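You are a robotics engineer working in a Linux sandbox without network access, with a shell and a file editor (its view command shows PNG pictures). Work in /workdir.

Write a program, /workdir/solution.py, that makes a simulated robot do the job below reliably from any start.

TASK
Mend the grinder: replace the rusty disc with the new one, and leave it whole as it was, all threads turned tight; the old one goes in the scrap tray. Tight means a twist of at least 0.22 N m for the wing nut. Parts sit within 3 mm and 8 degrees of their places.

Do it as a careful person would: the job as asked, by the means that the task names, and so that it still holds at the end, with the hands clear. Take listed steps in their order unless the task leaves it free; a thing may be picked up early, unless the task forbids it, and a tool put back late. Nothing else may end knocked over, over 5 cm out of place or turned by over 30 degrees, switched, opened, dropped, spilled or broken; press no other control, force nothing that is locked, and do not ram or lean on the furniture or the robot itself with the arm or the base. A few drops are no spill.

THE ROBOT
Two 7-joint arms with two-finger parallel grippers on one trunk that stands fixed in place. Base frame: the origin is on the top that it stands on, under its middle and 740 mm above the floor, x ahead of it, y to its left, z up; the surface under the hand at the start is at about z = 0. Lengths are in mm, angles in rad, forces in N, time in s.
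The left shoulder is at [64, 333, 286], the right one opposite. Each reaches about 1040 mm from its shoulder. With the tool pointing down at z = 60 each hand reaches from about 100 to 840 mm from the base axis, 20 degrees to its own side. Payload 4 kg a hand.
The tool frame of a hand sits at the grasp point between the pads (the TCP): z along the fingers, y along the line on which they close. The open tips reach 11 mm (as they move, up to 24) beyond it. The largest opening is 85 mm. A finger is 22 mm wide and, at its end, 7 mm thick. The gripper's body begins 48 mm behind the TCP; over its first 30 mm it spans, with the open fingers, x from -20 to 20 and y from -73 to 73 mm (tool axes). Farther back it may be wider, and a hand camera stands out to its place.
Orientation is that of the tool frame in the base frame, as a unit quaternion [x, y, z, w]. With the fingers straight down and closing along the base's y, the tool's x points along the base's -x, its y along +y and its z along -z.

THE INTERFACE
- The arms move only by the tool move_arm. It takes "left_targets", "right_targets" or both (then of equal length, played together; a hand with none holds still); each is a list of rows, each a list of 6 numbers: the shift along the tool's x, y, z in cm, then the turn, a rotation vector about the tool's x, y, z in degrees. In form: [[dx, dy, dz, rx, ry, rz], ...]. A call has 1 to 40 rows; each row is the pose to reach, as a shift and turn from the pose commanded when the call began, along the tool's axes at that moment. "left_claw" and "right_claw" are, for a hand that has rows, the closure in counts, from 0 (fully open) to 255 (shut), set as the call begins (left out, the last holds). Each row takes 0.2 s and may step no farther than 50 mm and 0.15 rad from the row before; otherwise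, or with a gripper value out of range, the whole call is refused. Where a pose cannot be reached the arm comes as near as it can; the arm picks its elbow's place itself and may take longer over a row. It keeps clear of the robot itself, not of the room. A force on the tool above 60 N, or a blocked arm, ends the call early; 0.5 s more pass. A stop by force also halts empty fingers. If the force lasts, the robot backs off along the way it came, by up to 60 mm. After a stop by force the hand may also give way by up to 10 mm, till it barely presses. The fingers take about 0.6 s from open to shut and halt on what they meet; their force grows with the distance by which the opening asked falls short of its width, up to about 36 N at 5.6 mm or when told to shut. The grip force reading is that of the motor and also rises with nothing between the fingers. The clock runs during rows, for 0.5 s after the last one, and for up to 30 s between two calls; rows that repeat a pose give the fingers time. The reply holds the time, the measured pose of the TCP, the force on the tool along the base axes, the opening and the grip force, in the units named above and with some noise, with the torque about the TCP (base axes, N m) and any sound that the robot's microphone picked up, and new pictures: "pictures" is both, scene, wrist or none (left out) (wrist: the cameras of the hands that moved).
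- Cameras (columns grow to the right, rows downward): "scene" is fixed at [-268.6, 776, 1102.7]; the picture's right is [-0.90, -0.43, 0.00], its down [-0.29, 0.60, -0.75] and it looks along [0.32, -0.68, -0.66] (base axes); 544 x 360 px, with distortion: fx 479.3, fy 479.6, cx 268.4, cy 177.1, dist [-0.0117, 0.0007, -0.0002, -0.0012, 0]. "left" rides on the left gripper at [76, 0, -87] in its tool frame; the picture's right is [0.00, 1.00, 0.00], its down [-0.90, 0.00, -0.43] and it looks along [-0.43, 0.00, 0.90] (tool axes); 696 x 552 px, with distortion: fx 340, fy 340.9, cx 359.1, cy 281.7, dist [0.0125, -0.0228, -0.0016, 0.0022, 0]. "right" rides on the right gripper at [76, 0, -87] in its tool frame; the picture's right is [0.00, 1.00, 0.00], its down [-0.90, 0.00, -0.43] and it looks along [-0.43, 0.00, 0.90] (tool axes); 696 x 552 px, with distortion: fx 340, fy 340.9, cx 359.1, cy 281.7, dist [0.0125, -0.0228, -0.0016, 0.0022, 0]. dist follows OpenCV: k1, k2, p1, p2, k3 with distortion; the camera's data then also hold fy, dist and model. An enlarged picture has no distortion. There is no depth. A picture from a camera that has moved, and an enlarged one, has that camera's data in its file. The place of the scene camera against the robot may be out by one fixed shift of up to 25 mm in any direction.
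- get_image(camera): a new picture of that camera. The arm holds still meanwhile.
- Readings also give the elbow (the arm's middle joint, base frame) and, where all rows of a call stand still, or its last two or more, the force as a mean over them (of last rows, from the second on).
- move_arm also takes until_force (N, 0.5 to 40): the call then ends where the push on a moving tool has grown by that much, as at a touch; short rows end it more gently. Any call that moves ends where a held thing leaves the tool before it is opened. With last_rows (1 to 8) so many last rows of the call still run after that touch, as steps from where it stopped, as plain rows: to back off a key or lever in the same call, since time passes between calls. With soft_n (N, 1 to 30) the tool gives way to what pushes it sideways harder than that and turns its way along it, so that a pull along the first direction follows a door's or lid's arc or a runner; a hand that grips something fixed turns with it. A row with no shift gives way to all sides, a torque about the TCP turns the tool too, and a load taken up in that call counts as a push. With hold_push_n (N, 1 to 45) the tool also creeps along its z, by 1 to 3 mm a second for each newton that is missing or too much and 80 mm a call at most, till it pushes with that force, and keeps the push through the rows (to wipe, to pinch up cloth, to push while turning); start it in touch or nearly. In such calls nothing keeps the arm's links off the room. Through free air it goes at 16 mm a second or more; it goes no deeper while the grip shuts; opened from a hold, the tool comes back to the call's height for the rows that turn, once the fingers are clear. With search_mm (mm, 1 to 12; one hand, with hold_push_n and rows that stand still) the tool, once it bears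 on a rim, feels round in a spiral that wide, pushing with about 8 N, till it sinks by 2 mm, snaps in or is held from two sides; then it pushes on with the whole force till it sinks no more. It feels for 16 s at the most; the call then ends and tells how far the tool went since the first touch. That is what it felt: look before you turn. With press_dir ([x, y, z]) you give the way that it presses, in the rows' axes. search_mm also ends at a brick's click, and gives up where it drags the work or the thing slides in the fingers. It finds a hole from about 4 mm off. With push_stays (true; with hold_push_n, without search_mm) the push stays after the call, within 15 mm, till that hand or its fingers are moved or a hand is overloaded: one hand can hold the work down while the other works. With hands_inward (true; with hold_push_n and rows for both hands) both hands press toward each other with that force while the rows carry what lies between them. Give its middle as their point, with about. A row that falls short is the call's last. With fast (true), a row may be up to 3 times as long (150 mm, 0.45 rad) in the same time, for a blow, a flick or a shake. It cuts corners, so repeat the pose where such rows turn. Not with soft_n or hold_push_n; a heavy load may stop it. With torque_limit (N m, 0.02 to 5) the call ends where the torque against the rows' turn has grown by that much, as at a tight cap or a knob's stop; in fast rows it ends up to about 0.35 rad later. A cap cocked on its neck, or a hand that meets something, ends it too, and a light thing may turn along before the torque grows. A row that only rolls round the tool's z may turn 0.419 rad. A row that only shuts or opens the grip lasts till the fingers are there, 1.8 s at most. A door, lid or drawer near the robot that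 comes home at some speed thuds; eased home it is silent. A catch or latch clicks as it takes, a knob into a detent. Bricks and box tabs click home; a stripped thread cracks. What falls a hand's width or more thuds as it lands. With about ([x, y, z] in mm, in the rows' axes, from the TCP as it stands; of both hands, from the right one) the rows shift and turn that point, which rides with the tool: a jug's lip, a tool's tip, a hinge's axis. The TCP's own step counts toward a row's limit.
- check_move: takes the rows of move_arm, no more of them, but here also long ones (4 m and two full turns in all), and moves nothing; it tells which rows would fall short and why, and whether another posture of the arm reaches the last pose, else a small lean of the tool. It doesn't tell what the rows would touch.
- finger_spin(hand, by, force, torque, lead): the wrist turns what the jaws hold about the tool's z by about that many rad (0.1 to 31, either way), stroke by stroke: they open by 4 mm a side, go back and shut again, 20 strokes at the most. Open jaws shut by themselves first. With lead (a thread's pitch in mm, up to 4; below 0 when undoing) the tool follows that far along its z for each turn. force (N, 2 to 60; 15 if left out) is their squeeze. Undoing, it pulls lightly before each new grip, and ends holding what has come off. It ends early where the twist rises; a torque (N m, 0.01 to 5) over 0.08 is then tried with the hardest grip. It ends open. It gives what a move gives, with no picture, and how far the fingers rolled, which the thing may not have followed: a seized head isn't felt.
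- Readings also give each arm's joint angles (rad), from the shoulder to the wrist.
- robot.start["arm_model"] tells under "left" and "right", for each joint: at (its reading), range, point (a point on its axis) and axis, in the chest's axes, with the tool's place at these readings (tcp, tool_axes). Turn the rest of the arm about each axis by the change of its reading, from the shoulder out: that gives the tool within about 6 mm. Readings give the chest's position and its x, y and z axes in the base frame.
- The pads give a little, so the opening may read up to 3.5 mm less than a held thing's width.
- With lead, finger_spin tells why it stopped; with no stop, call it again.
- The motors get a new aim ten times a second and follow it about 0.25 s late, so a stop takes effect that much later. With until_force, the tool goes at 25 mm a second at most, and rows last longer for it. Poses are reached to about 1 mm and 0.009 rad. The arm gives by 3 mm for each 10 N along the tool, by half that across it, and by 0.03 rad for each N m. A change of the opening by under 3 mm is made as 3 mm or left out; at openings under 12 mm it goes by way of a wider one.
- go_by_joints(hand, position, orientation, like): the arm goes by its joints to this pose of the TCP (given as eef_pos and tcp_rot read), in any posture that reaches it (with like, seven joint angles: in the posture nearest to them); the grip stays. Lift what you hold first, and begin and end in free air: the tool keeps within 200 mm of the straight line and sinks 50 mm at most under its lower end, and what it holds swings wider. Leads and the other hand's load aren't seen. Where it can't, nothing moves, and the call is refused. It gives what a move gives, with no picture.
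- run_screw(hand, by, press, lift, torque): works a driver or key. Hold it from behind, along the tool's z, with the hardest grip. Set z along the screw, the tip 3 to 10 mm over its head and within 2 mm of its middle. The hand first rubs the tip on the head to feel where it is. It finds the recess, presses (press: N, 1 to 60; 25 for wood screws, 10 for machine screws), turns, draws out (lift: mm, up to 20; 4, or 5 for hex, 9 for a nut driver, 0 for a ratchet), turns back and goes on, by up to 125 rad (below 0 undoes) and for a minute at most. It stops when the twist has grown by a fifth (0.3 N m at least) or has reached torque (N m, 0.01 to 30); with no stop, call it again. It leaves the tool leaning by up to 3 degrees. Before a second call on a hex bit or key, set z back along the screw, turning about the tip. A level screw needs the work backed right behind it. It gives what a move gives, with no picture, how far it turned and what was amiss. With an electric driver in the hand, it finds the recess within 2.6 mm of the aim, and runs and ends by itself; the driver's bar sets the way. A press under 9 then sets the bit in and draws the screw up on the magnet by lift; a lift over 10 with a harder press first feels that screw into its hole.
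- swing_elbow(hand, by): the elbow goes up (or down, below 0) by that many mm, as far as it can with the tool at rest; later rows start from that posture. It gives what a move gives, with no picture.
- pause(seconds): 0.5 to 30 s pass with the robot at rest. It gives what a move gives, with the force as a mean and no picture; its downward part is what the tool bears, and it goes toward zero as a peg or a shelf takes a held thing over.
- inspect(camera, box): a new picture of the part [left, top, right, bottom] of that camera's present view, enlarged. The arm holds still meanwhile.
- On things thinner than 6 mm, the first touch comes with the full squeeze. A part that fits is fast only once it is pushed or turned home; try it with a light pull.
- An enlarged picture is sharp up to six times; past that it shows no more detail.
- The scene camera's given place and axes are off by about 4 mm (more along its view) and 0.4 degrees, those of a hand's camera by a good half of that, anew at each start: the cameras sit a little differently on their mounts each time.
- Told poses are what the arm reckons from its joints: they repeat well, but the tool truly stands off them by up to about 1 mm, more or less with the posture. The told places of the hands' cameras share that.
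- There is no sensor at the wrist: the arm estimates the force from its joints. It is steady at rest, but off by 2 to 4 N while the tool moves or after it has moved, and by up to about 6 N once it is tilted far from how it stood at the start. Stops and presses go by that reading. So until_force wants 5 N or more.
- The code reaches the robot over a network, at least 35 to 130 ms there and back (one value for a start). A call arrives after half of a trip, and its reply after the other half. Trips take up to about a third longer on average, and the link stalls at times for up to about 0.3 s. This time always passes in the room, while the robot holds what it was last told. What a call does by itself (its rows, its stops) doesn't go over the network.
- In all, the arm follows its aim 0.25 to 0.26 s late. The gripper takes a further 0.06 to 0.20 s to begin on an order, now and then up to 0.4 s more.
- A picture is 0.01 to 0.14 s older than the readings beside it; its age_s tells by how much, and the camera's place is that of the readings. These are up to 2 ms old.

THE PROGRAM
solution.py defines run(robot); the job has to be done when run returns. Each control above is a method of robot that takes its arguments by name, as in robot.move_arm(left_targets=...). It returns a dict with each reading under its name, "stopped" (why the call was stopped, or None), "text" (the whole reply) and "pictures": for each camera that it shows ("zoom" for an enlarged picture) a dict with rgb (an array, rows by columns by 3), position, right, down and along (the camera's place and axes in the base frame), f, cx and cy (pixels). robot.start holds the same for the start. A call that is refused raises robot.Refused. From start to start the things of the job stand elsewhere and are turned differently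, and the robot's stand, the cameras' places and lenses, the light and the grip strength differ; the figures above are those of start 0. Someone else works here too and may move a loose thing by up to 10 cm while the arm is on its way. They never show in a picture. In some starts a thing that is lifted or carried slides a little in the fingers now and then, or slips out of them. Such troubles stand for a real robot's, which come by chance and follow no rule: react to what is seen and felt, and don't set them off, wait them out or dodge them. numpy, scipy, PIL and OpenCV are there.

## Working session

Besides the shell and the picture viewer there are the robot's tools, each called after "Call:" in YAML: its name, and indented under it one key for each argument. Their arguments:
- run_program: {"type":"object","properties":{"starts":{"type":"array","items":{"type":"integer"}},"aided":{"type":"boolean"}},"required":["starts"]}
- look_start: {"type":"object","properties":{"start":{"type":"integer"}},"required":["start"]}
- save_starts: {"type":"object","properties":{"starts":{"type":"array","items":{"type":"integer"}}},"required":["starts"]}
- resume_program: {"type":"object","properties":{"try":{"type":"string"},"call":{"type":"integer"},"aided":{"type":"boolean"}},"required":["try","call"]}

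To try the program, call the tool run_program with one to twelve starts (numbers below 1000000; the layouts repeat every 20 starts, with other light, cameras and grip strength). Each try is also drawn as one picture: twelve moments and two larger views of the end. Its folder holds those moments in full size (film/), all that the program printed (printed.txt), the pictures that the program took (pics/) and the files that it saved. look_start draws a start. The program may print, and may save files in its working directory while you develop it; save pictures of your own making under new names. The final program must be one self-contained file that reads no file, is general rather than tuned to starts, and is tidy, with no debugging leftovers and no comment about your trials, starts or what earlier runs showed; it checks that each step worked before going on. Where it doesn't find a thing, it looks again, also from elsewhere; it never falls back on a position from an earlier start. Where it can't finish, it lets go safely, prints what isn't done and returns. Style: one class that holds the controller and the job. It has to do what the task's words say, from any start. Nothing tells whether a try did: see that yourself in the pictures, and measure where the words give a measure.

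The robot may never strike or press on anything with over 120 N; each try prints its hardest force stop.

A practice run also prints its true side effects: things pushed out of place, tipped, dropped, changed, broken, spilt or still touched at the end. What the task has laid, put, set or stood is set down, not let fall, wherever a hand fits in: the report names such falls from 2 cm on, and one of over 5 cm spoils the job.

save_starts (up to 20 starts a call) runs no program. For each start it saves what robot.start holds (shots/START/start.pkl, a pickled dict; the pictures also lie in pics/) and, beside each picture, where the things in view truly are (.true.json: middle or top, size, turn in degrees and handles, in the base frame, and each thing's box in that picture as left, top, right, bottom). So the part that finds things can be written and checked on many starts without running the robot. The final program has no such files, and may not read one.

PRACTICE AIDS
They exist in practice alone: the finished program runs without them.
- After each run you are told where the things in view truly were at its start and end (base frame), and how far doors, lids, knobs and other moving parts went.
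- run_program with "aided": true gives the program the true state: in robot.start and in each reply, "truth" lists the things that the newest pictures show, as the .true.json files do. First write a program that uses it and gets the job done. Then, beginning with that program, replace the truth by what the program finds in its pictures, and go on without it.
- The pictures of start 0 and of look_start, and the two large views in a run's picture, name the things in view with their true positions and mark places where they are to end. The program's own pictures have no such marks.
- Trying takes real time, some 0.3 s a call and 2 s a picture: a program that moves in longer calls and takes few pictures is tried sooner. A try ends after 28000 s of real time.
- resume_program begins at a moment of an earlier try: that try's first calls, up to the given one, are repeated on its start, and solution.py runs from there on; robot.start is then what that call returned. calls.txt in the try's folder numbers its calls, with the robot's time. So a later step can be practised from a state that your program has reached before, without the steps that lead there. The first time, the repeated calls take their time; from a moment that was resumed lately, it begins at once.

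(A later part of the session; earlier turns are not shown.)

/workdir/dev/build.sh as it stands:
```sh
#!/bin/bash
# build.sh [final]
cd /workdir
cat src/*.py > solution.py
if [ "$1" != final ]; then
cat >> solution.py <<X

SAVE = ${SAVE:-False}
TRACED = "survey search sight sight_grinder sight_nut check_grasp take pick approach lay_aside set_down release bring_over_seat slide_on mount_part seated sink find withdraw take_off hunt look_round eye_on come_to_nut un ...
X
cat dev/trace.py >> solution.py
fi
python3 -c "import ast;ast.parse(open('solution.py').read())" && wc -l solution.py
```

```bash
cd /workdir && sed -n 331,610p src/f_job.py; cat dev/standup.py; cat dev/inject.py
```

```text
        return pose

    def slide_on(self, level, force):
        """Lower the held part to this level, feeling for the opening if it stands on a rim."""
        if not (self.sink(level, force) or self.sink(level, force + 4)):
            self.play([self.aim[self.hand]] * 5, hold_push_n=10, search_mm=4)
            if not self.sink(level, force):
                raise RuntimeError(f"the {self.held['name']} does not go down onto its seat")

    def mount_part(self, part):
        """Put the new disc on the shaft or the bridge on the studs."""
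        self.take(part, self.seat_of(part))
        options = [(150.0 * (part is self.bridge and turn > 0), part["seat"] @ pose_at(yaw=turn), [])
                   for turn in range(0, 360, part["period"])]
        pose = self.bring_over_seat(options, STUD_TOP if part is self.bridge else SHAFT_TOP)
        self.slide_on(pose[2, 3], 12)
        part["mounted"] = True
        self.release(pose)
        if not self.seated(part):
            self.miss(part)

    def seated(self, part):
        """Whether the working hand sees the disc or the bridge sit in its place."""
        view = self.sight_grinder(self.seat_of(part), part["radius"] + 35)
        seat = self.seat_of(part)
        pose = self.fit([view], part["shape"], seat, (0.7, 0.7, 3, 2, 2, 3), 4)
        return (self.support([view], part["shape"], pose, slack=0.5) > 0.45 and tilt_of(pose) < 3
                and np.linalg.norm(pose[:3, 3] - seat[:3, 3]) < 2.5)

    # ------------------------------------------------------------ the wing nuts

    def stroke_ranges(self, hand, nut):
        """(cost, poses, first yaw) for the half turns in which a hand could work this nut."""
        point = self.seat_of(nut)[:3, 3] + [0, 0, NUT_GRIP]
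        options = []
        for spare, middles in ((30, (0, -25, 25, -50, 50)), (0, (0, -40, 40, -75, 75))):
            for middle in middles:
                start = self.twisted(hand, point, middle - 90 - spare)
                poses = [backed(start, HOVER), start, *self.rolled(start, 180 + 2 * spare)]
                options.append((abs(middle) + 100 * (not spare), poses, yaw_of(start) + spare))
        return options

    def come_to_nut(self, nut):
        """Set the open fingers round a nut on its stud. Returns the yaw where the strokes' range begins."""
        for hand in self.hands_for([self.seat_of(nut)[:2, 3]]):
            option = self.choose(hand, self.stroke_ranges(hand, nut))
            if option:
                break
        else:
            raise RuntimeError(f"neither hand can turn the {nut['name']}")
        self.hand, first = hand, option[2]

        def grip(height):
            return pose_at(*nut["pose"][:2, 3], nut["pose"][2, 3] + NUT_GRIP + height,
                           first + (yaw_of(nut["pose"]) - first) % 180)

        for height in (HOVER, 35):
            self.travel(grip(height), AJAR)
            if not self.sight_nut(nut):
                self.miss(nut)
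        self.travel(grip(35))
        if self.feel(grip(0), 10) > 3.5:
            raise RuntimeError(f"the fingers met something over the {nut['name']}")
        return first

    def regrip(self, nut, angle):
        """Open, roll the hand by this angle round the nut and shut it again."""
        aim = self.aim[self.hand]
        start = pose_at(*nut["pose"][:2, 3], nut["pose"][2, 3] + NUT_GRIP, yaw_of(aim))
        self.follow([aim] * 4 + glide(aim, start) + self.rolled(start, angle), AJAR)
        self.close_on(nut, NUT_WIDTH)

    def comes_off(self):
        """Try with a light pull whether the thread has let go of the gripped nut."""
        before = self.hand_pose()[2, 3]
        self.rise(3.5, step=2)
        if self.hand_pose()[2, 3] > before + 1.5:
            return True
        self.rise(-3.5)
        return False

    def unscrew(self, nut):
        """Turn a nut off its stud; it ends in the hand."""
        first, nut["tight"] = self.come_to_nut(nut), False
        self.regrip(nut, 0)
        for stroke in range(23):
            if nut["pose"][2, 3] > STUD_TOP - 5 and self.comes_off():
                self.held, nut["mounted"], nut["straight"] = nut, False, True
                nut["grasp"] = pose_at(z=-NUT_GRIP - 0.5)
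                return self.rise(25, step=6)
            if stroke:
                self.regrip(nut, -180)
            angle = 90 - wrapped(yaw_of(self.aim[self.hand]) - first - 90)
            self.follow(self.rolled(self.aim[self.hand], angle))
            nut["pose"] = shifted(nut["pose"] @ pose_at(yaw=angle), z=PITCH * angle / 360)
        raise RuntimeError(f"the {nut['name']} does not come off")

    def start_nut(self, nut):
        """Set a nut on its stud and turn it till the thread holds it. Returns the strokes' first yaw."""
        self.take(nut, self.seat_of(nut))
        options = []
        for cost, _, first in self.stroke_ranges(self.hand, nut):
            seat = nut["seat"] @ pose_at(yaw=first + 180 + yaw_of(nut["grasp"]) - yaw_of(self.grinder["pose"]))
            options.append((cost, seat, self.rolled(self.holding_at(self.grinder["pose"] @ seat), -200)))
        pose = self.bring_over_seat(options, STUD_TOP)
        first = yaw_of(self.aim[self.hand]) - 180
        self.slide_on(STUD_TOP - 3.7, 6)
        start = self.aim[self.hand]
        stop = self.play([shifted(swung(start, pose[:2, 3], -180 * share), z=-1.2 * share)
                          for share in np.arange(1, 24) / 23], torque_limit=0.6)
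        if self.comes_off():
            raise RuntimeError(f"the {nut['name']} did not take the thread")
        nut["pose"] = pose_at(*pose[:2, 3], STUD_TOP - 3.5, yaw_of(self.held_pose()))
        nut["mounted"], self.held = True, None
        if stop:
            raise RuntimeError(f"the {nut['name']} turns too hard")
        return first

    def fasten(self, nut):
        """Run a nut down its stud and turn it tight."""
        first = self.come_to_nut(nut) if nut["mounted"] else self.start_nut(nut)
        for _ in range(24):
            left = wrapped(yaw_of(self.aim[self.hand]) - first - 90) + 90
            self.regrip(nut, 180 if left < 30 else 0)
            left += 180 * (left < 30)
            stop = self.play(self.rolled(self.aim[self.hand], -left), torque_limit=0.5)
            angle = left - wrapped(yaw_of(self.aim[self.hand]) - first - 90) - 90
            nut["pose"] = pose_at(*nut["pose"][:2, 3], max(NUT_Z, nut["pose"][2, 3] - PITCH * angle / 360),
                                  yaw_of(self.aim[self.hand]))
            if stop and self.tighten(left - angle + 25):
                break
        else:
            raise RuntimeError(f"the {nut['name']} does not get tight")
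        self.rise(50)
        if not self.sight_nut(nut):
            self.miss(nut)
        if nut["pose"][2, 3] > NUT_Z + 2.5:
            self.unscrew(nut)
            raise RuntimeError(f"the {nut['name']} was stuck before its seat")
        nut["tight"] = True

    def tighten(self, room):
        """Turn on in small steps. True if the twist, felt as the fingers let go, was enough."""
        def torque():
            return self.state[f"{self.hand}_torque"][2]

        for _ in range(int(room // 7)):
            self.play(self.rolled(self.aim[self.hand], -7) * 2)
            if torque() > 0.8:
                break
        loaded = torque()
        self.grip(AJAR)
        return loaded - torque() > 0.5

    # ------------------------------------------------------------ the job

    def take_off(self, part):
        """Take a part off the grinder, or from where it is in the way, and lay it aside."""
        if part["mounted"] and part["kind"] == "nut":
            self.unscrew(part)
        else:
            self.pick(part, levelled(part["pose"]))
        self.lay_aside()

    def in_tray(self, part):
        points = moved(np.linalg.inv(self.tray["pose"]) @ part["pose"], part["marks"][0][1])
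        return not part["lost"] and bool(np.all(np.abs(points) < (84, 74, 45)))

    def scrap(self, disc):
        """Set the old disc down in the middle of the tray."""
        self.take(disc, self.tray["pose"])
        for _ in range(4):
            before = self.tray["pose"]
            options = []
            for twist in range(-150, 151, 30):
                yaw = yaw_of(self.twisted(self.hand, before[:3, 3], twist) @ disc["grasp"])
                end = self.holding_at(pose_at(*before[:2, 3], TRAY_FLOOR, yaw))
                options.append((0.0, [end @ pose_at(x=45, z=HOVER), backed(end, HOVER), end], yaw))
            option = self.choose(self.hand, options)
            if option is None:
                raise RuntimeError("this hand does not reach the tray")
            self.travel(option[1][0])
            if not self.sight(self.tray):
                self.search(self.tray)
            elif apart(before, self.tray["pose"]) < 25:
                pose = pose_at(*self.tray["pose"][:2, 3], TRAY_FLOOR, option[2])
                self.go(backed(self.holding_at(pose), HOVER))
                self.set_down(pose)
                if self.in_tray(disc):
                    return
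                break
        raise RuntimeError("the rusty disc is not in the tray")

    def find(self, part):
        """Look for a part that is not where it should be; it may have dropped onto its own seat."""
        self.search(part)
        seat, pose = self.seat_of(part), part["pose"]
        above, askew = (STUD_TOP - NUT_Z, 10) if part["kind"] == "nut" else (2.5, 4)
        if apart(pose, seat) < 3.5 and tilt_of(pose) < askew and -3 < pose[2, 3] - seat[2, 3] < above:
            part["mounted"] = True
            self.place_grinder(self.grinder["pose"])

    def withdraw(self):
        """Draw the working hand back from its work, opening it unless it carries a part."""
        if self.hand:
            if not self.held:
                self.play([self.aim[self.hand]], min(OPEN, self.opening() + LET_GO))
            if self.aim[self.hand][2, 3] < 240:
                self.feel(backed(self.aim[self.hand], 60), 22)

    def free_hand(self):
        self.withdraw()
        if self.held:
            self.lay_aside()

    def let_go(self):
        """End with the hands clear; what cannot be laid aside is lowered till something bears it."""
        with contextlib.suppress(RuntimeError, self.robot.Refused):
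            self.free_hand()
        with contextlib.suppress(RuntimeError, self.robot.Refused):
            if self.held:
                self.lower(self.held_pose()[2, 3] + 20, 9)
                self.lose()
                self.withdraw()

    def work_left(self):
        """The steps, as (words, method, part), that the present state of the parts still calls for."""
        steps = [("scrap", self.scrap, self.rusty)] * (not self.in_tray(self.rusty))
        steps += [("fit", self.mount_part, part) for part in (self.new, self.bridge) if not part["mounted"]]
        return steps + [("tighten", self.fasten, nut) for nut in self.nuts if not nut["tight"]]

    def next_step(self):
        """What is missing comes first, then what lies in the way, then opening the grinder, then the rest."""
        for part in self.parts:
            if part["lost"]:
                return self.find, part
        strays = [part for part in self.parts if not part["mounted"] and (
            topmost(part["shape"], part["pose"]) > 62 or self.in_tray(part) and part is not self.rusty)]
        handy = [part for part in strays if self.ways_to_hold(part, True) or self.ways_to_hold(part, False)]
        steps = [step[1:] for step in self.work_left()]
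        if len(handy) < len(strays) or not self.new["mounted"]:
            steps[:0] = [(self.take_off, part) for part in (*self.nuts, self.bridge) if part["mounted"]]
        return next(((self.take_off, part) for part in handy if part is not steps[0][1]), steps[0])

    def attempt(self, step, *arguments):
        """Do a step. After a mishap it says what went wrong, frees the hand and returns False."""
        try:
            if self.held:
                self.free_hand()
            step(*arguments)
            return True
        except (RuntimeError, self.robot.Refused) as trouble:
            print(f"Trouble: {trouble}.")
            self.troubles.append(str(trouble))
        with contextlib.suppress(RuntimeError, self.robot.Refused):
            self.free_hand()
        return False

    def hopeless(self):
        """Whether the last mishaps were all the same one."""
        return self.troubles[-PATIENCE:] == self.troubles[-1:] * PATIENCE != []

    def run(self):
        left = ["find the things, and so the whole job"]
        try:
            if self.attempt(self.survey) or self.attempt(self.survey):
                for _ in range(MOST_STEPS):
                    left = [f"{words} the {part['name']}" for words, _, part in self.work_left()]
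                    if not left or self.hopeless():
                        break
                    self.attempt(*self.next_step())
        except LookupError as trouble:
            print(f"Trouble: {trouble}.")
        self.let_go()
        print(f"Not done: {'; '.join(left)}." if left else "The grinder is mended.")


def run(robot):
    GrinderMender(robot).run()


# ---- experiment: tip parts over and stand them up again
class Tipper(Traced):
    def tip(self, part, lean, height):
        pts = [p for _, (c, p) in zip(range(14), self.free_points(part))]
        self.rng.shuffle(pts)
        opts = []
        for k, p in enumerate(pts):
            for twist in self.rng.permutation(np.arange(-120, 121, 30)):
                end = self.twisted(self.hand, (*p, 0), twist) @ (pose_at(roll=lean) if part["kind"] != "disc" else pose_at(pitch=lean))
                end = shifted(end, z=height - lowest(part["shape"], end @ part["grasp"]))
                if self.room(hand_shape(55), [end, backed(end, HOVER)]) > 20 and self.room(part["shape"], [end @ part["grasp"]]) > 25 and self.sunk(end, 55) == 0:
                    opts.append((k * 30.0, [backed(end, HOVER), end]))
            if len(opts) > 12: break
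        _, (hover, end) = self.choose(self.hand, opts, 30)
        self.travel(hover); self.go(end)
        self.lose(); self.grip(self.opening() + 20); self.back_off(70)
    def tr(self, part):
        key = {"nut": "nut", "bridge": "bridge", "disc": "new"}[part["kind"]]
        c = [t for t in self.robot.truth if key in t["name"] and "centre" in t]
        t = min(c, key=lambda t: np.linalg.norm(np.array(t["centre"][:2]) - part["pose"][:2, 3])) if c else None
        return t and round(t["tilt"])
    def release(self, pose):
        self.story.append(f"r{tilt_of(self.held_pose()):.0f}")
        super().release(pose)
    def approach(self, part, goal):
        r = super().approach(part, goal)
        self.story.append(f"[{tilt_of(part['pose']):.0f}]{self.hand[0]}w{r[1]['width']:.0f}a{tilt_of(r[0]):.0f}")
        return r
    def again(self, part):
        self.story = []
        t0 = self.robot.clock
        for _ in range(8):
            try:
                if self.held: self.free_hand()
                if part["lost"]: self.find(part)
                self.take(part, self.seat_of(part))
                break
            except RuntimeError as e:
                self.story.append("!" + " ".join(str(e).split()[-4:]))
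                with contextlib.suppress(RuntimeError): self.free_hand()
        print(part["kind"], " ".join(self.story), f"{self.robot.clock - t0:.0f}s #{self.robot.n}")
        return self.held is part and part["straight"]

def run(robot):
    t = time.time()
    m = Tipper(Spy(robot)); m.story = []
    m.rng = np.random.default_rng(int(abs(robot.start["left_eef_pos"][0] * 1000 + robot.start["right_eef_pos"][1] * 77)) % 100000)
    try:
        m.survey()
        m.unscrew(m.nuts[0])
        for _ in range(6):
            m.tip(m.nuts[0], m.rng.choice([-1, 1]) * m.rng.uniform(40, 58), m.rng.uniform(35, 60))
            if not m.again(m.nuts[0]): break
        m.free_hand()
        m.attempt(m.take_off, m.nuts[1])
        m.take(m.bridge, m.seat_of(m.bridge))
        for _ in range(2):
            m.tip(m.bridge, m.rng.choice([-1, 1]) * m.rng.uniform(50, 58), m.rng.uniform(35, 60))
            if not m.again(m.bridge): break
        m.free_hand()
        m.take(m.new, m.seat_of(m.new))
        for _ in range(2):
            m.tip(m.new, 58, 70)
            if not m.again(m.new): break
        m.free_hand()
    except Exception:
        log(traceback.format_exc()); print(traceback.format_exc()[-400:])
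    print("t", m.robot.clock, "calls", m.robot.n, "real", round(time.time() - t))


# ---- experiment: let parts slip at random points of their way
class Slippery(Traced):
    armed = True
    def follow(self, poses, opening=None, hand=None):
        part = self.held
        if not part: self.armed = True
        if part and self.armed and len(poses) > 3 and hand in (None, self.hand) and np.linalg.norm(poses[-1][:3, 3] - self.aim[self.hand][:3, 3]) > 50 and part["straight"]:
            self.armed = False
            key = part["name"]
            if self.rng.random() < CHANCE[part["kind"]] and self.drops.get(key, 0) < 2:
                self.drops[key] = self.drops.get(key, 0) + 1
                n = int(self.rng.integers(1, len(poses)))
                super().follow(poses[:n])
                log("INJECT", key, six(self.held_pose()), "in grinder", six(np.linalg.inv(self.grinder["pose"]) @ self.held_pose()))
                print("drop", key, np.round(self.held_pose()[:3, 3]).astype(int).tolist(), "t", self.robot.clock)
                self.play([self.aim[self.hand]] * 4, self.opening() + 8)
                self.play([self.aim[self.hand]], SHUT)
        return super().follow(poses, opening, hand)

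CHANCE = {"nut": 0.5, "bridge": 0.6, "disc": 0.6}
def run(robot):
    t = time.time()
    m = Slippery(Spy(robot))
    m.rng = np.random.default_rng(int(abs(robot.start["left_eef_pos"][0] * 1000 + robot.start["right_eef_pos"][1] * 77)) % 100000)
    m.drops = {}
    try:
        m.run()
    except Exception:
        log(traceback.format_exc()); print(traceback.format_exc()[-700:])
    print("t", m.robot.clock, "calls", m.robot.n, "real", round(time.time() - t))
```

```bash
cd /workdir && sed -i 's/stand_up recover find_lost/sweep/' dev/build.sh && cat dev/trace.py && dev/build.sh && cat dev/standup.py >> solution.py && cat dev/chk.sh dev/story.sh; ls runs | tail -8
```

```text
# ======================= development trace (not part of the final program) =======================
import pickle, time, traceback, os
np.set_printoptions(precision=1, suppress=True, linewidth=250)
LOG = open("log.txt", "w")
def six(T):
    e = Rotation.from_matrix(T[:3, :3]).as_euler("xyz", degrees=True)
    return "(%.1f %.1f %.1f | r%.1f p%.1f y%.1f)" % (*T[:3, 3], *e)
def log(*a):
    print(*a, file=LOG, flush=True)

class Spy:
    def __init__(s, robot):
        s.r = robot; s.start = robot.start; s.Refused = robot.Refused; s.n = 0; s.truth = {}; s.clock = 0
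    def __getattr__(s, name):
        f = getattr(s.r, name)
        def call(**k):
            s.n += 1
            try:
                r = f(**k)
            except s.Refused as e:
                log("   REFUSED", name, e); raise
            s.clock = r.get("clock", s.clock)
            if r.get("pictures") and r.get("truth") is not None:
                s.truth = r["truth"]
            if name == "check_move":
                if "every row is in reach" not in r["text"]:
                    log(f"   #{s.n} check", list(k)[0], len(list(k.values())[0]), r["text"][:260].replace("\n", " "))
            elif name in ("get_image", "inspect"):
                s.pic = list(r["pictures"].values())[0]
            else:
                h = "left" if "left_targets" in k or k.get("hand") == "left" else "right"
                extra = [l for l in r["text"].split("\n") if not l.startswith(("left_", "right_", "clock", "chest")) and "joints allow" not in l]
                T = pose_at(*r[h + "_eef_pos"]); T[:3, :3] = Rotation.from_quat(r[h + "_tcp_rot"]).as_matrix()
                opts = {a: b for a, b in k.items() if not a.endswith("targets")}
                log(f"   #{s.n} t{r['clock']} {h[0]} {len(k.get(h + '_targets', []))} {opts or ''} {six(T @ FLIP)} F{r[h + '_wrist_force']} Tz{r[h + '_torque'][2]} o{r[h + '_opening']} j7 {r[h + '_joint angles'][6]:.2f} el{np.round(r[h + '_elbow']).astype(int).tolist()}", " / ".join(extra)[:330])
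            return r
        return call

class Traced(GrinderMender):
    count = 0
    def dump(self, tag, view, things):
        im = np.clip(view["rgb"][..., ::-1], 0, 255).astype(np.uint8).copy()
        for i, (sh, po) in enumerate(things):
            idx = self.outline(view, sh, po, [t for j, t in enumerate(things) if j != i])
            for q in self.project(view, moved(po, sh["points"][idx]))[0]:
                cv2.circle(im, (int(q[0] * 16), int(q[1] * 16)), 14, [(0, 255, 0), (255, 0, 255), (0, 255, 255)][i % 3], -1, cv2.LINE_AA, 4)
        cv2.imwrite(f"v{self.robot.n:04d}_{tag}.jpg", im, [cv2.IMWRITE_JPEG_QUALITY, 80])
    def make_view(self, picture, hand=None):
        view = super().make_view(picture, hand)
        pickle.dump((picture, hand, self.state and {k: v for k, v in self.state.items() if k not in ("pictures", "arm_model")}, self.mount, self.correction), open(f"p{self.robot.n:04d}.pkl", "wb")) if SAVE else None
        self.view = view
        return view
    def support(self, views, shape, pose, others=(), slack=0.35):
        value = super().support(views, shape, pose, others, slack)
        if slack == 0.5:
            self.count += 1
            log(f"      #{self.robot.n} support {value:.2f} at {six(pose)}")
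            self.dump(str(self.count), views[0], [(shape, pose)])
        return value
    def spot(self, view, part, *a, **k):
        q, p = super().spot(view, part, *a, **k)[:2]
        log(f"      #{self.robot.n} spot {part['name']} {q:.2f}", six(p) if p is not None else None)
        return q, p
    def truth_line(self):
        return "; ".join(f"{t['name']} {t['centre']} y{t['yaw']} t{t['tilt']} {t['foot_top_z']}" for t in self.robot.truth if "centre" in t)

def wrap(name):
    def method(self, *a, **k):
        log(f"{name} t{self.robot.clock} #{self.robot.n}", *[x["name"] if isinstance(x, dict) and "name" in x else six(x) if isinstance(x, np.ndarray) and x.shape == (4, 4) else "" for x in a])
        try:
            r = getattr(GrinderMender, name)(self, *a, **k)
        except RuntimeError as e:
            log(f"!! {name}: {e}"); raise
        except (KeyError, IndexError):
            log("!! BUG", traceback.format_exc()); print("BUG"); raise
        if name.startswith(("sight", "survey", "seated", "search")) and self.robot.truth:
            log("      truth", self.truth_line())
        if name == "survey":
            log("      found", [(t["name"], six(t["pose"])) for t in (self.grinder, self.new, self.tray)])
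            log("      mounts", {h: six(m) for h, m in self.mount.items()})
            pickle.dump((self.clutter, self.margins, self.covered), open("map.pkl", "wb"))
        if name == "check_grasp":
            log("      held at", r, six(self.held_pose()), "grasp", six(self.held["grasp"]))
        if name == "approach":
            log("      hold", six(r[0]), r[1]["width"], r[1]["straight"])
        return r
    setattr(Traced, name, method)
for name in TRACED:
    if hasattr(GrinderMender, name): wrap(name)

def run(robot):
    t = time.time()
    m = Traced(Spy(robot))
    try:
        m.run()
    except Exception:
        log(traceback.format_exc()); print(traceback.format_exc()[-700:])
    print("t", m.robot.clock, "calls", m.robot.n, "real", round(time.time() - t))
2103 solution.py
#!/bin/bash
# chk.sh RUN from to regex : story with shortened check texts
/workdir/dev/story.sh $1 $2 $3 "$4" 400 | sed -E 's/(right|left) hand would fall short: //; s/_targets//; s/row [0-9, ]+\(/(/; s/ \(1 is at the shoulder\)//; s/; it does with.*/ LEAN/; s/no clear posture reaches the last pose from here/NOPOST/; s/another posture of the arm reaches the last pose/OTHER/; s/hardest press of base, trunk or arm so far: [0-9]+ N//; s/ F[-0-9., ]+ o/ o/; s/; the commanded pose is now.*//' | cut -c1-${5:-150}
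#!/bin/bash
# story.sh RUN from to : high-level lines between call numbers
awk -v a=$2 -v b=$3 '{ if (match($0,/#[0-9]+/)) n=substr($0,RSTART+1,RLENGTH-1)+0; if (n>=a && n<=b) print }' /workdir/runs/$1/log.txt | grep -v "^      truth" | if [ -n "$4" ]; then grep -E "$4"; else cat; fi | sed -E 's/ F\[([^]]*)\]/ F\1/; s/\{.(left|right)_claw.: ([0-9]+)\}/c\2/; s/ j7 \S+//; s/ Tz\S+//; s/(first|second) wing nut/nut/; s/^ +/ /; s/\{.until_force.: ([0-9]+)\}/uf\1/' | if [ -z "$EL" ]; then sed -E 's/ el\[[^]]*\]//'; else cat; fi | cut -c1-${5:-150}
018_start65
019_start54
020_start66
020_start67
021_start80
021_start83
021_start86
021_start89
```

Call:
run_program:
  starts: [66,80,83,89]
  aided: true

```text
start 66: the program ran to its end; ended at 179 s after 71 calls; force stops 0; side effects: none; picture: runs/022_start66/film.png
truly, at the start (base frame, mm): new disc middle [442.0, -208.0, 14.0], turned 7.0 degrees; pressure bridge middle [290.0, -64.0, 153.0], turned -45.0 degrees; wing nut middle [239.0, -13.0, 152.0], turned -45.0 degrees; wing nut middle [341.0, -115.0, 152.0], turned -45.0 degrees; rusty disc middle [290.0, -64.0, 114.0], turned -45.0 degrees; scrap tray top [102.0, 104.0, 4.0], turned -47.0 degrees; leaflet middle [661.0, -106.0, 133.0], turned -33.0 degrees
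truly, at the end (base frame, mm): new disc middle [442.0, -208.0, 14.0], turned 7.0 degrees; pressure bridge middle [290.0, -64.0, 153.0], turned -45.0 degrees; wing nut middle [239.0, -13.0, 152.0], turned -45.0 degrees; wing nut middle [294.0, -201.0, 26.0], turned 140.0 degrees; rusty disc middle [290.0, -64.0, 114.0], turned -45.0 degrees; scrap tray top [102.0, 104.0, 4.0], turned -47.0 degrees; leaflet middle [661.0, -106.0, 133.0], turned -33.0 degrees; scrap tray middle [102.0, 104.0, 20.0], turned -47.0 degrees
n go
    self.follow(glide(self.aim[self.hand], pose, step), opening)
    ~~~~~~~~~~~^^^^^^^^^^^^^^^^^^^^^^^^^^^^^^^^^^^^^^^^^^^^^^^^^
  File "solution.py", line 607, in follow
    stop = self.play(poses, opening, hand)
  File "solution.py", line 595, in play
    raise RuntimeError(f"the {self.lose()['name']} slipped out of the fingers")
RuntimeError: the first wing nut slipped out of the fingers

t 178.7 calls 71 real 246

start 80: the program ran to its end; ended at 1377 s after 930 calls; force stops 0; side effects: none; picture: runs/022_start80/film.png
truly, at the start (base frame, mm): new disc middle [250.0, 1.0, 14.0], turned 76.0 degrees; pressure bridge middle [276.0, -290.0, 153.0], turned 135.0 degrees; wing nut middle [327.0, -341.0, 152.0], turned 135.0 degrees; wing nut middle [225.0, -239.0, 152.0], turned 135.0 degrees; rusty disc middle [276.0, -290.0, 114.0], turned 135.0 degrees; scrap tray top [470.0, -458.0, 4.0], turned 121.0 degrees; scrap tray middle [470.0, -458.0, 20.0], turned 121.0 degrees
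truly, at the end (base frame, mm): new disc middle [279.0, -119.0, 14.0], turned -169.0 degrees; pressure bridge middle [620.0, -220.0, 23.0], turned 11.0 degrees; wing nut middle [442.0, -241.0, 11.0], turned -174.0 degrees; wing nut middle [419.0, -119.0, 11.0], turned -7.0 degrees; rusty disc middle [276.0, -290.0, 114.0], turned 135.0 degrees; scrap tray top [470.0, -458.0, 4.0], turned 121.0 degrees; scrap tray middle [470.0, -458.0, 20.0], turned 121.0 degrees
nut [0]lw16a0 [0]lw16a0 48s #115
nut [119]lw42a11 [119]lw42a11 r120 [119]lw42a39 r20 [0]lw16a0 132s #212
nut [119]lw42a39 r30 [0]lw16a0 84s #283
nut [119]lw42a39 r30 [0]lw16a0 86s #347
nut [0]lw16a0 48s #383
nut [119]rw42a49 r20 [0]lw16a0 128s #489
bridge [90]rw32a30 [90]rw32a30 r15 [0]rw8a0 108s #715
bridge [0]rw8a0 55s #785
disc [0]lw30a0 54s #880
disc [0]lw30a0 40s #917
t 1376.6 calls 930 real 1633

start 83: the program ran to its end; ended at 1365 s after 819 calls; force stops 0; side effects: mill bridge is still touched; picture: runs/022_start83/film.png
truly, at the start (base frame, mm): new disc middle [180.0, 195.0, 14.0], turned 142.0 degrees; pressure bridge middle [361.0, 276.0, 153.0], turned -135.0 degrees; wing nut middle [412.0, 327.0, 152.0], turned -135.0 degrees; wing nut middle [310.0, 225.0, 152.0], turned -135.0 degrees; rusty disc middle [361.0, 276.0, 114.0], turned -135.0 degrees; scrap tray top [531.0, 448.0, 4.0], turned -114.0 degrees; leaflet middle [237.0, -75.0, 133.0], turned -143.0 degrees; scrap tray middle [531.0, 448.0, 20.0], turned -114.0 degrees
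truly, at the end (base frame, mm): new disc middle [180.0, 195.0, 14.0], turned 142.0 degrees; pressure bridge middle [518.0, 20.0, 33.0], turned 100.0 degrees; wing nut middle [319.0, 441.0, 11.0], turned -128.0 degrees; wing nut middle [498.0, 75.0, 8.0], turned 125.0 degrees; rusty disc middle [361.0, 276.0, 114.0], turned -135.0 degrees; scrap tray top [531.0, 448.0, 4.0], turned -114.0 degrees; leaflet middle [237.0, -75.0, 133.0], turned -143.0 degrees; scrubbing brush middle [822.0, 243.0, 42.0], turned -129.0 degrees; scrap tray middle [531.0, 448.0, 20.0], turned -114.0 degrees
nut [90]lw22a3 r90 [90]lw22a3 r90 [90]lw22a3 r90 [90]lw22a3 r90 !does not stand up [119]lw42a29 r30 [0]lw16a0 248s #261
nut [0]lw16a0 !where it should be [0]lw16a0 78s #315
nut [119]lw42a29 r30 [0]lw16a0 88s #379
nut [119]lw42a39 [119]lw42a39 r20 [0]lw16a0 91s #449
nut [119]lw42a39 r30 [0]lw16a0 95s #513
nut [90]lw22a12 r90 [119]lw42a1 r120 [119]lw42a39 r20 [0]lw16a0 172s #636
bridge [0]lw8a0 44s #771
bridge [0]lw8a0 49s #806
nder, name)(self, *a, **k)
  File "solution.py", line 1692, in lay_aside
    return self.set_down(pose)
           ~~~~~~~~~~~~~^^^^^^
  File "solution.py", line 2076, in method
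    r = getattr(GrinderMender, name)(self, *a, **k)
  File "solution.py", line 1617, in set_down
    raise RuntimeError(f"something is in the way of the {part['name']}")
RuntimeError: something is in the way of the bridge

t 1364.5 calls 819 real 1725

start 89: the program ran to its end; ended at 562 s after 292 calls; force stops 0; side effects: none; picture: runs/022_start89/film.png
truly, at the start (base frame, mm): new disc middle [249.0, -244.0, 14.0], turned -38.0 degrees; pressure bridge middle [260.0, -50.0, 153.0], turned -90.0 degrees; wing nut middle [260.0, 22.0, 152.0], turned -90.0 degrees; wing nut middle [260.0, -122.0, 152.0], turned -90.0 degrees; rusty disc middle [260.0, -50.0, 114.0], turned -90.0 degrees; scrap tray top [240.0, 183.0, 4.0], turned -124.0 degrees; leaflet middle [448.0, -429.0, 133.0], turned -87.0 degrees; scrubbing brush middle [610.0, 254.0, 42.0], turned -84.0 degrees; scrap tray middle [240.0, 183.0, 20.0], turned -124.0 degrees
truly, at the end (base frame, mm): new disc middle [249.0, -244.0, 14.0], turned -38.0 degrees; pressure bridge middle [260.0, -50.0, 153.0], turned -90.0 degrees; wing nut middle [260.0, 22.0, 152.0], turned -90.0 degrees; wing nut middle [437.0, 220.0, 11.0], turned -7.0 degrees; rusty disc middle [260.0, -50.0, 114.0], turned -90.0 degrees; scrap tray top [240.0, 183.0, 4.0], turned -124.0 degrees; scrubbing brush middle [610.0, 254.0, 42.0], turned -84.0 degrees; scrap tray middle [240.0, 183.0, 20.0], turned -124.0 degrees; noodle bowl middle [570.0, 520.0, 43.0], turned -90.0 degrees
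nut [119]rw42a1 r120 [119]rw42a39 [119]rw42a39 r20 [0]rw16a0 133s #160
nut [119]rw42a39 !out of the fingers [119]rw42a39 r20 [0]rw16a0 152s #249
nut [0]rw16a0 58s #290
^^^^^^^^^^^^^
  File "solution.py", line 2120, in tip
    self.travel(hover); self.go(end)
    ~~~~~~~~~~~^^^^^^^
  File "solution.py", line 689, in travel
    stop = self.play(poses[first:first + stage], opening, hand)
  File "solution.py", line 595, in play
    raise RuntimeError(f"the {self.lose()['name']} slipped out of the fingers")
RuntimeError: the first wing nut slipped out of the fingers

t 561.5 calls 292 real 701
```

```bash
cd /workdir && dev/chk.sh 022_start83 60 130 'approach|hold|release|set_down|sight |spot|truth|!!' 170 | head -50; grep -n "leant" runs/022_*/log.txt | cut -c1-200 | head
```

```text
 #95 spot nut 0.75 (575.2 221.8 8.4 | r90.0 p0.0 y107.4)
 #95 spot nut 0.80 (575.9 221.9 8.4 | r90.0 p0.0 y113.1)
 #95 spot nut 0.66 (575.8 220.3 8.3 | r90.0 p-0.0 y114.1)
sight t233.1 #97 nut 
 #99 spot nut 0.57 (576.7 219.8 8.4 | r90.0 p-0.0 y120.6)
approach t233.1 #100 nut (308.8 224.4 141.0 | r0.0 p0.0 y-134.9)
 hold (585.6 224.6 26.9 | r0.1 p-3.0 y112.3) 21.5 False
sight t238.5 #102 nut
set_down t258.4 #117 (580.0 240.0 8.4 | r90.0 p-0.0 y157.4)
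release t265.6 #120 (575.6 229.4 8.4 | r90.0 p-0.0 y157.4)
sight t268.9 #123 nut
 #125 spot nut 0.79 (582.9 240.1 8.3 | r90.0 p0.0 y155.6)
approach t268.9 #126 nut (308.8 224.4 141.0 | r0.0 p0.0 y-134.9)
 hold (588.1 249.5 26.6 | r0.0 p-3.0 y157.0) 21.5 False
sight t273.0 #128 nut
```

```bash
cd /workdir && dev/chk.sh 022_start83 770 830 '' 190 | tail -70
```

```text
 #787 t1314.1 l 7 c0 (559.1 86.7 174.8 | r-0.2 p0.2 y-90.3) o85.1 
sight t1314.1 #787 bridge 
 #788 support 0.93 at (559.9 27.5 -1.0 | r0.2 p0.0 y1.5)
take t1314.1 #788 bridge (360.4 275.9 130.0 | r0.0 p0.0 y-135.0)
pick t1314.1 #788 bridge (360.4 275.9 130.0 | r0.0 p0.0 y-135.0)
approach t1314.1 #788 bridge (360.4 275.9 130.0 | r0.0 p0.0 y-135.0)
 #791 t1322.9 l 39 c90 (557.9 25.9 132.1 | r0.2 p0.1 y1.1) o55.0 
 hold (559.9 27.3 48.8 | r0.2 p0.0 y1.5) 7.7 True
sight t1322.9 #791 bridge
 #792 support 0.93 at (560.7 28.1 -1.0 | r-0.0 p0.0 y1.5)
 #793 t1324.2 l 3  (558.7 27.2 77.2 | r0.3 p0.1 y1.1) o55.0 
 #794 t1324.9 l 1  (560.0 27.7 78.1 | r0.2 p0.1 y1.1) o55.0 
 #795 t1325.7 l 1  (560.7 27.6 79.1 | r0.2 p0.1 y1.1) o55.0 
 #796 support 0.93 at (560.8 28.0 -0.8 | r-0.1 p0.0 y1.5)
 #797 t1326.6 l 1  (558.7 26.6 77.3 | r0.2 p0.1 y1.1) o55.0 
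 #798 t1327.3 l 1  (561.0 27.7 78.8 | r0.2 p0.1 y1.1) o55.0 
 #799 t1331.1 l 16 uf10 (559.0 27.2 47.4 | r0.3 p0.1 y1.1) o55.0 
 #800 t1331.8 l 1  (559.3 27.1 47.9 | r0.2 p0.1 y1.1) o55.0 
 #801 t1332.7 l 1  (560.2 27.3 48.3 | r0.2 p0.1 y1.1) o55.0 
 #802 t1333.4 l 1  (560.2 28.6 49.3 | r0.2 p0.1 y1.1) o55.0 
 #803 t1334.2 l 1  (560.9 27.4 48.6 | r0.3 p0.1 y1.1) o55.0 
 #804 t1335.5 l 1 c255 (561.1 27.7 48.9 | r0.2 p0.1 y1.1) o7.7 
check_grasp t1335.5 #804  
 #805 support 0.93 at (-0.3 -0.0 -49.3 | r-0.3 p-0.0 y0.4)
 held at True (560.7 27.9 -0.4 | r-0.1 p0.1 y1.5) grasp (-0.3 -0.0 -49.3 | r-0.3 p-0.0 y0.4)
 #806 t1339.2 l 15 uf22 (561.3 27.4 78.4 | r0.2 p0.1 y1.1) o7.7 
withdraw t1339.2 #806
 #807 t1344.5 l 24 uf22 (562.1 27.9 138.7 | r0.2 p0.1 y1.1) o7.7 
lay_aside t1344.5 #807
check_grasp t1344.5 #807
 #808 support 0.93 at (-0.3 0.0 -49.4 | r-0.1 p-0.0 y0.3)
 held at True (561.7 28.1 89.3 | r0.1 p0.1 y1.5) grasp (-0.3 0.0 -49.4 | r-0.1 p-0.0 y0.3)
 #810 t1353.9 l 40  (518.4 18.4 205.4 | r-0.2 p0.1 y-79.6) o7.7 
 #811 t1355.1 l 3  (518.2 18.1 132.4 | r-0.2 p-0.1 y-79.1) o7.7 
 #813 t1356.0 l 1  (518.2 18.2 132.5 | r-0.3 p0.0 y-79.1) o7.7 
set_down t1356.0 #813 (520.0 20.0 0.0 | r0.0 p0.0 y-78.7)
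check_grasp t1356.0 #813
 #814 support 0.91 at (-0.3 -0.0 -49.3 | r-0.0 p-0.0 y0.3)
 held at True (517.9 18.5 83.2 | r-0.3 p-0.0 y-78.8) grasp (-0.3 -0.0 -49.3 | r-0.0 p-0.0 y0.3)
 #815 t1361.5 l 24 uf14 (518.6 18.6 60.0 | r-0.2 p0.1 y-79.1) o7.7 
sink t1361.5 #815  
 #816 t1362.8 l 8 uf6 (518.2 18.7 58.6 | r-0.3 p0.0 y-79.1) o7.7 stopped in (left hand): the force on the tool changed by as much as was asked; the commanded pose now lies on the row's line,
check_grasp t1362.8 #816
 #817 support 0.92 at (-3.6 0.1 -49.0 | r0.2 p6.6 y-1.1)
 held at True (517.4 22.3 9.6 | r-0.1 p6.7 y-80.3) grasp (-3.6 0.1 -49.0 | r0.2 p6.6 y-1.1)
sink t1362.8 #817  
 #818 t1364.5 l 7 uf9 (518.1 18.7 58.4 | r-0.3 p0.0 y-79.1) o7.7 stopped in (left hand): the force on the tool changed by as much as was asked; the commanded pose now lies on the row's line,
check_grasp t1364.5 #818
 #819 support 0.92 at (-3.6 0.1 -49.0 | r0.1 p6.6 y-1.0)
 held at True (517.2 22.2 9.4 | r-0.2 p6.6 y-80.2) grasp (-3.6 0.1 -49.0 | r0.1 p6.6 y-1.0)
!! set_down: something is in the way of the bridge
!! lay_aside: something is in the way of the bridge
Traceback (most recent call last):
 File "solution.py", line 2165, in run
 m.free_hand()
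 ~~~~~~~~~~~^^
 File "solution.py", line 1935, in free_hand
 self.lay_aside()
 ~~~~~~~~~~~~~~^^
 File "solution.py", line 2076, in method
 r = getattr(GrinderMender, name)(self, *a, **k)
 File "solution.py", line 1692, in lay_aside
 return self.set_down(pose)
 ~~~~~~~~~~~~~^^^^^^
 File "solution.py", line 2076, in method
 r = getattr(GrinderMender, name)(self, *a, **k)
 File "solution.py", line 1617, in set_down
 raise RuntimeError(f"something is in the way of the {part['name']}")
RuntimeError: something is in the way of the bridge
```

```bash
cd /workdir && dev/chk.sh 022_start83 630 790 'set_down|release|lay_aside|!!' 170; grep -A1 -E "^sight t.* #(6[3-9][0-9]|7[0-9][0-9]|8[0-9][0-9]) " runs/022_start83/log.txt | head -0; grep -E "^      truth" runs/022_start83/log.txt | tail -12 | sed -E 's/(new disc|scrap tray|leaflet|rusty disc|scrubbing brush)[^;]*;?//g' | cut -c1-260; ls runs/022_start83/pics | tail -8
```

```text
lay_aside t1025.5 #637
set_down t1028.6 #642 (540.0 140.0 0.0 | r0.0 p0.0 y-21.8)
release t1036.7 #645 (540.0 140.0 0.0 | r0.0 p0.0 y-21.8)
lay_aside t1200.0 #705
set_down t1204.4 #710 (320.0 440.0 0.0 | r0.0 p0.0 y-128.7)
release t1212.2 #713 (320.0 440.0 0.0 | r0.0 p0.0 y-128.7)
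      truth  pressure bridge [361.0, 276.0, 153.0] y-135.0 t0 [130.0, 176.0]; wing nut [412.0, 327.0, 152.0] y-135.0 t0 [141.0, 163.0]; wing nut [540.0, 140.0, 11.0] y158.0 t0 [0.0, 22.0];   
      truth  pressure bridge [361.0, 276.0, 153.0] y-135.0 t0 [130.0, 176.0]; wing nut [412.0, 327.0, 152.0] y-135.0 t0 [141.0, 163.0]; wing nut [540.0, 140.0, 11.0] y158.0 t0 [0.0, 22.0];   
      truth  pressure bridge [361.0, 276.0, 153.0] y-135.0 t0 [130.0, 176.0]; wing nut [412.0, 327.0, 152.0] y-135.0 t0 [141.0, 163.0]; wing nut [540.0, 140.0, 11.0] y158.0 t0 [0.0, 22.0];   
      truth  pressure bridge [361.0, 276.0, 153.0] y-135.0 t0 [130.0, 176.0]; wing nut [412.0, 327.0, 152.0] y-135.0 t0 [141.0, 163.0]; wing nut [540.0, 140.0, 11.0] y158.0 t0 [0.0, 22.0];   
      truth  pressure bridge [361.0, 276.0, 153.0] y-135.0 t0 [130.0, 176.0]; wing nut [319.0, 441.0, 11.0] y-128.0 t0 [0.0, 22.0]; wing nut [540.0, 140.0, 11.0] y158.0 t0 [0.0, 22.0];   
      truth  pressure bridge [361.0, 276.0, 153.0] y-135.0 t0 [130.0, 176.0]; wing nut [319.0, 441.0, 11.0] y-128.0 t0 [0.0, 22.0]; wing nut [540.0, 140.0, 11.0] y158.0 t0 [0.0, 22.0];   
      truth  pressure bridge [628.0, 170.0, 23.0] y-167.0 t0 [0.0, 46.0]; wing nut [319.0, 441.0, 11.0] y-128.0 t0 [0.0, 22.0]; wing nut [496.0, 71.0, 7.0] y123.0 t120 [-6.0, 20.0];    
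      truth  pressure bridge [628.0, 170.0, 23.0] y-167.0 t0 [0.0, 46.0]; wing nut [319.0, 441.0, 11.0] y-128.0 t0 [0.0, 22.0]; wing nut [496.0, 71.0, 7.0] y123.0 t120 [-6.0, 20.0];    
      truth  pressure bridge [628.0, 170.0, 23.0] y-167.0 t0 [0.0, 46.0]; wing nut [319.0, 441.0, 11.0] y-128.0 t0 [0.0, 22.0]; wing nut [496.0, 71.0, 7.0] y123.0 t120 [-6.0, 20.0];    
      truth  pressure bridge [560.0, 28.0, 23.0] y-179.0 t0 [0.0, 46.0]; wing nut [319.0, 441.0, 11.0] y-128.0 t0 [0.0, 22.0]; wing nut [496.0, 71.0, 7.0] y123.0 t120 [-6.0, 20.0];    
      truth  pressure bridge [560.0, 28.0, 23.0] y-179.0 t0 [0.0, 46.0]; wing nut [319.0, 441.0, 11.0] y-128.0 t0 [0.0, 22.0]; wing nut [496.0, 71.0, 7.0] y123.0 t120 [-6.0, 20.0];    
      truth  pressure bridge [560.0, 28.0, 23.0] y-179.0 t0 [0.0, 46.0]; wing nut [319.0, 441.0, 11.0] y-128.0 t0 [0.0, 22.0]; wing nut [496.0, 71.0, 7.0] y123.0 t120 [-6.0, 20.0];    
873_left.json
873_left.png
875_zoom.json
875_zoom.png
878_zoom.json
878_zoom.png
880_zoom.json
880_zoom.png
```

```bash
cd /workdir && dev/build.sh && cat dev/inject.py >> solution.py
```

```text
2103 solution.py
```

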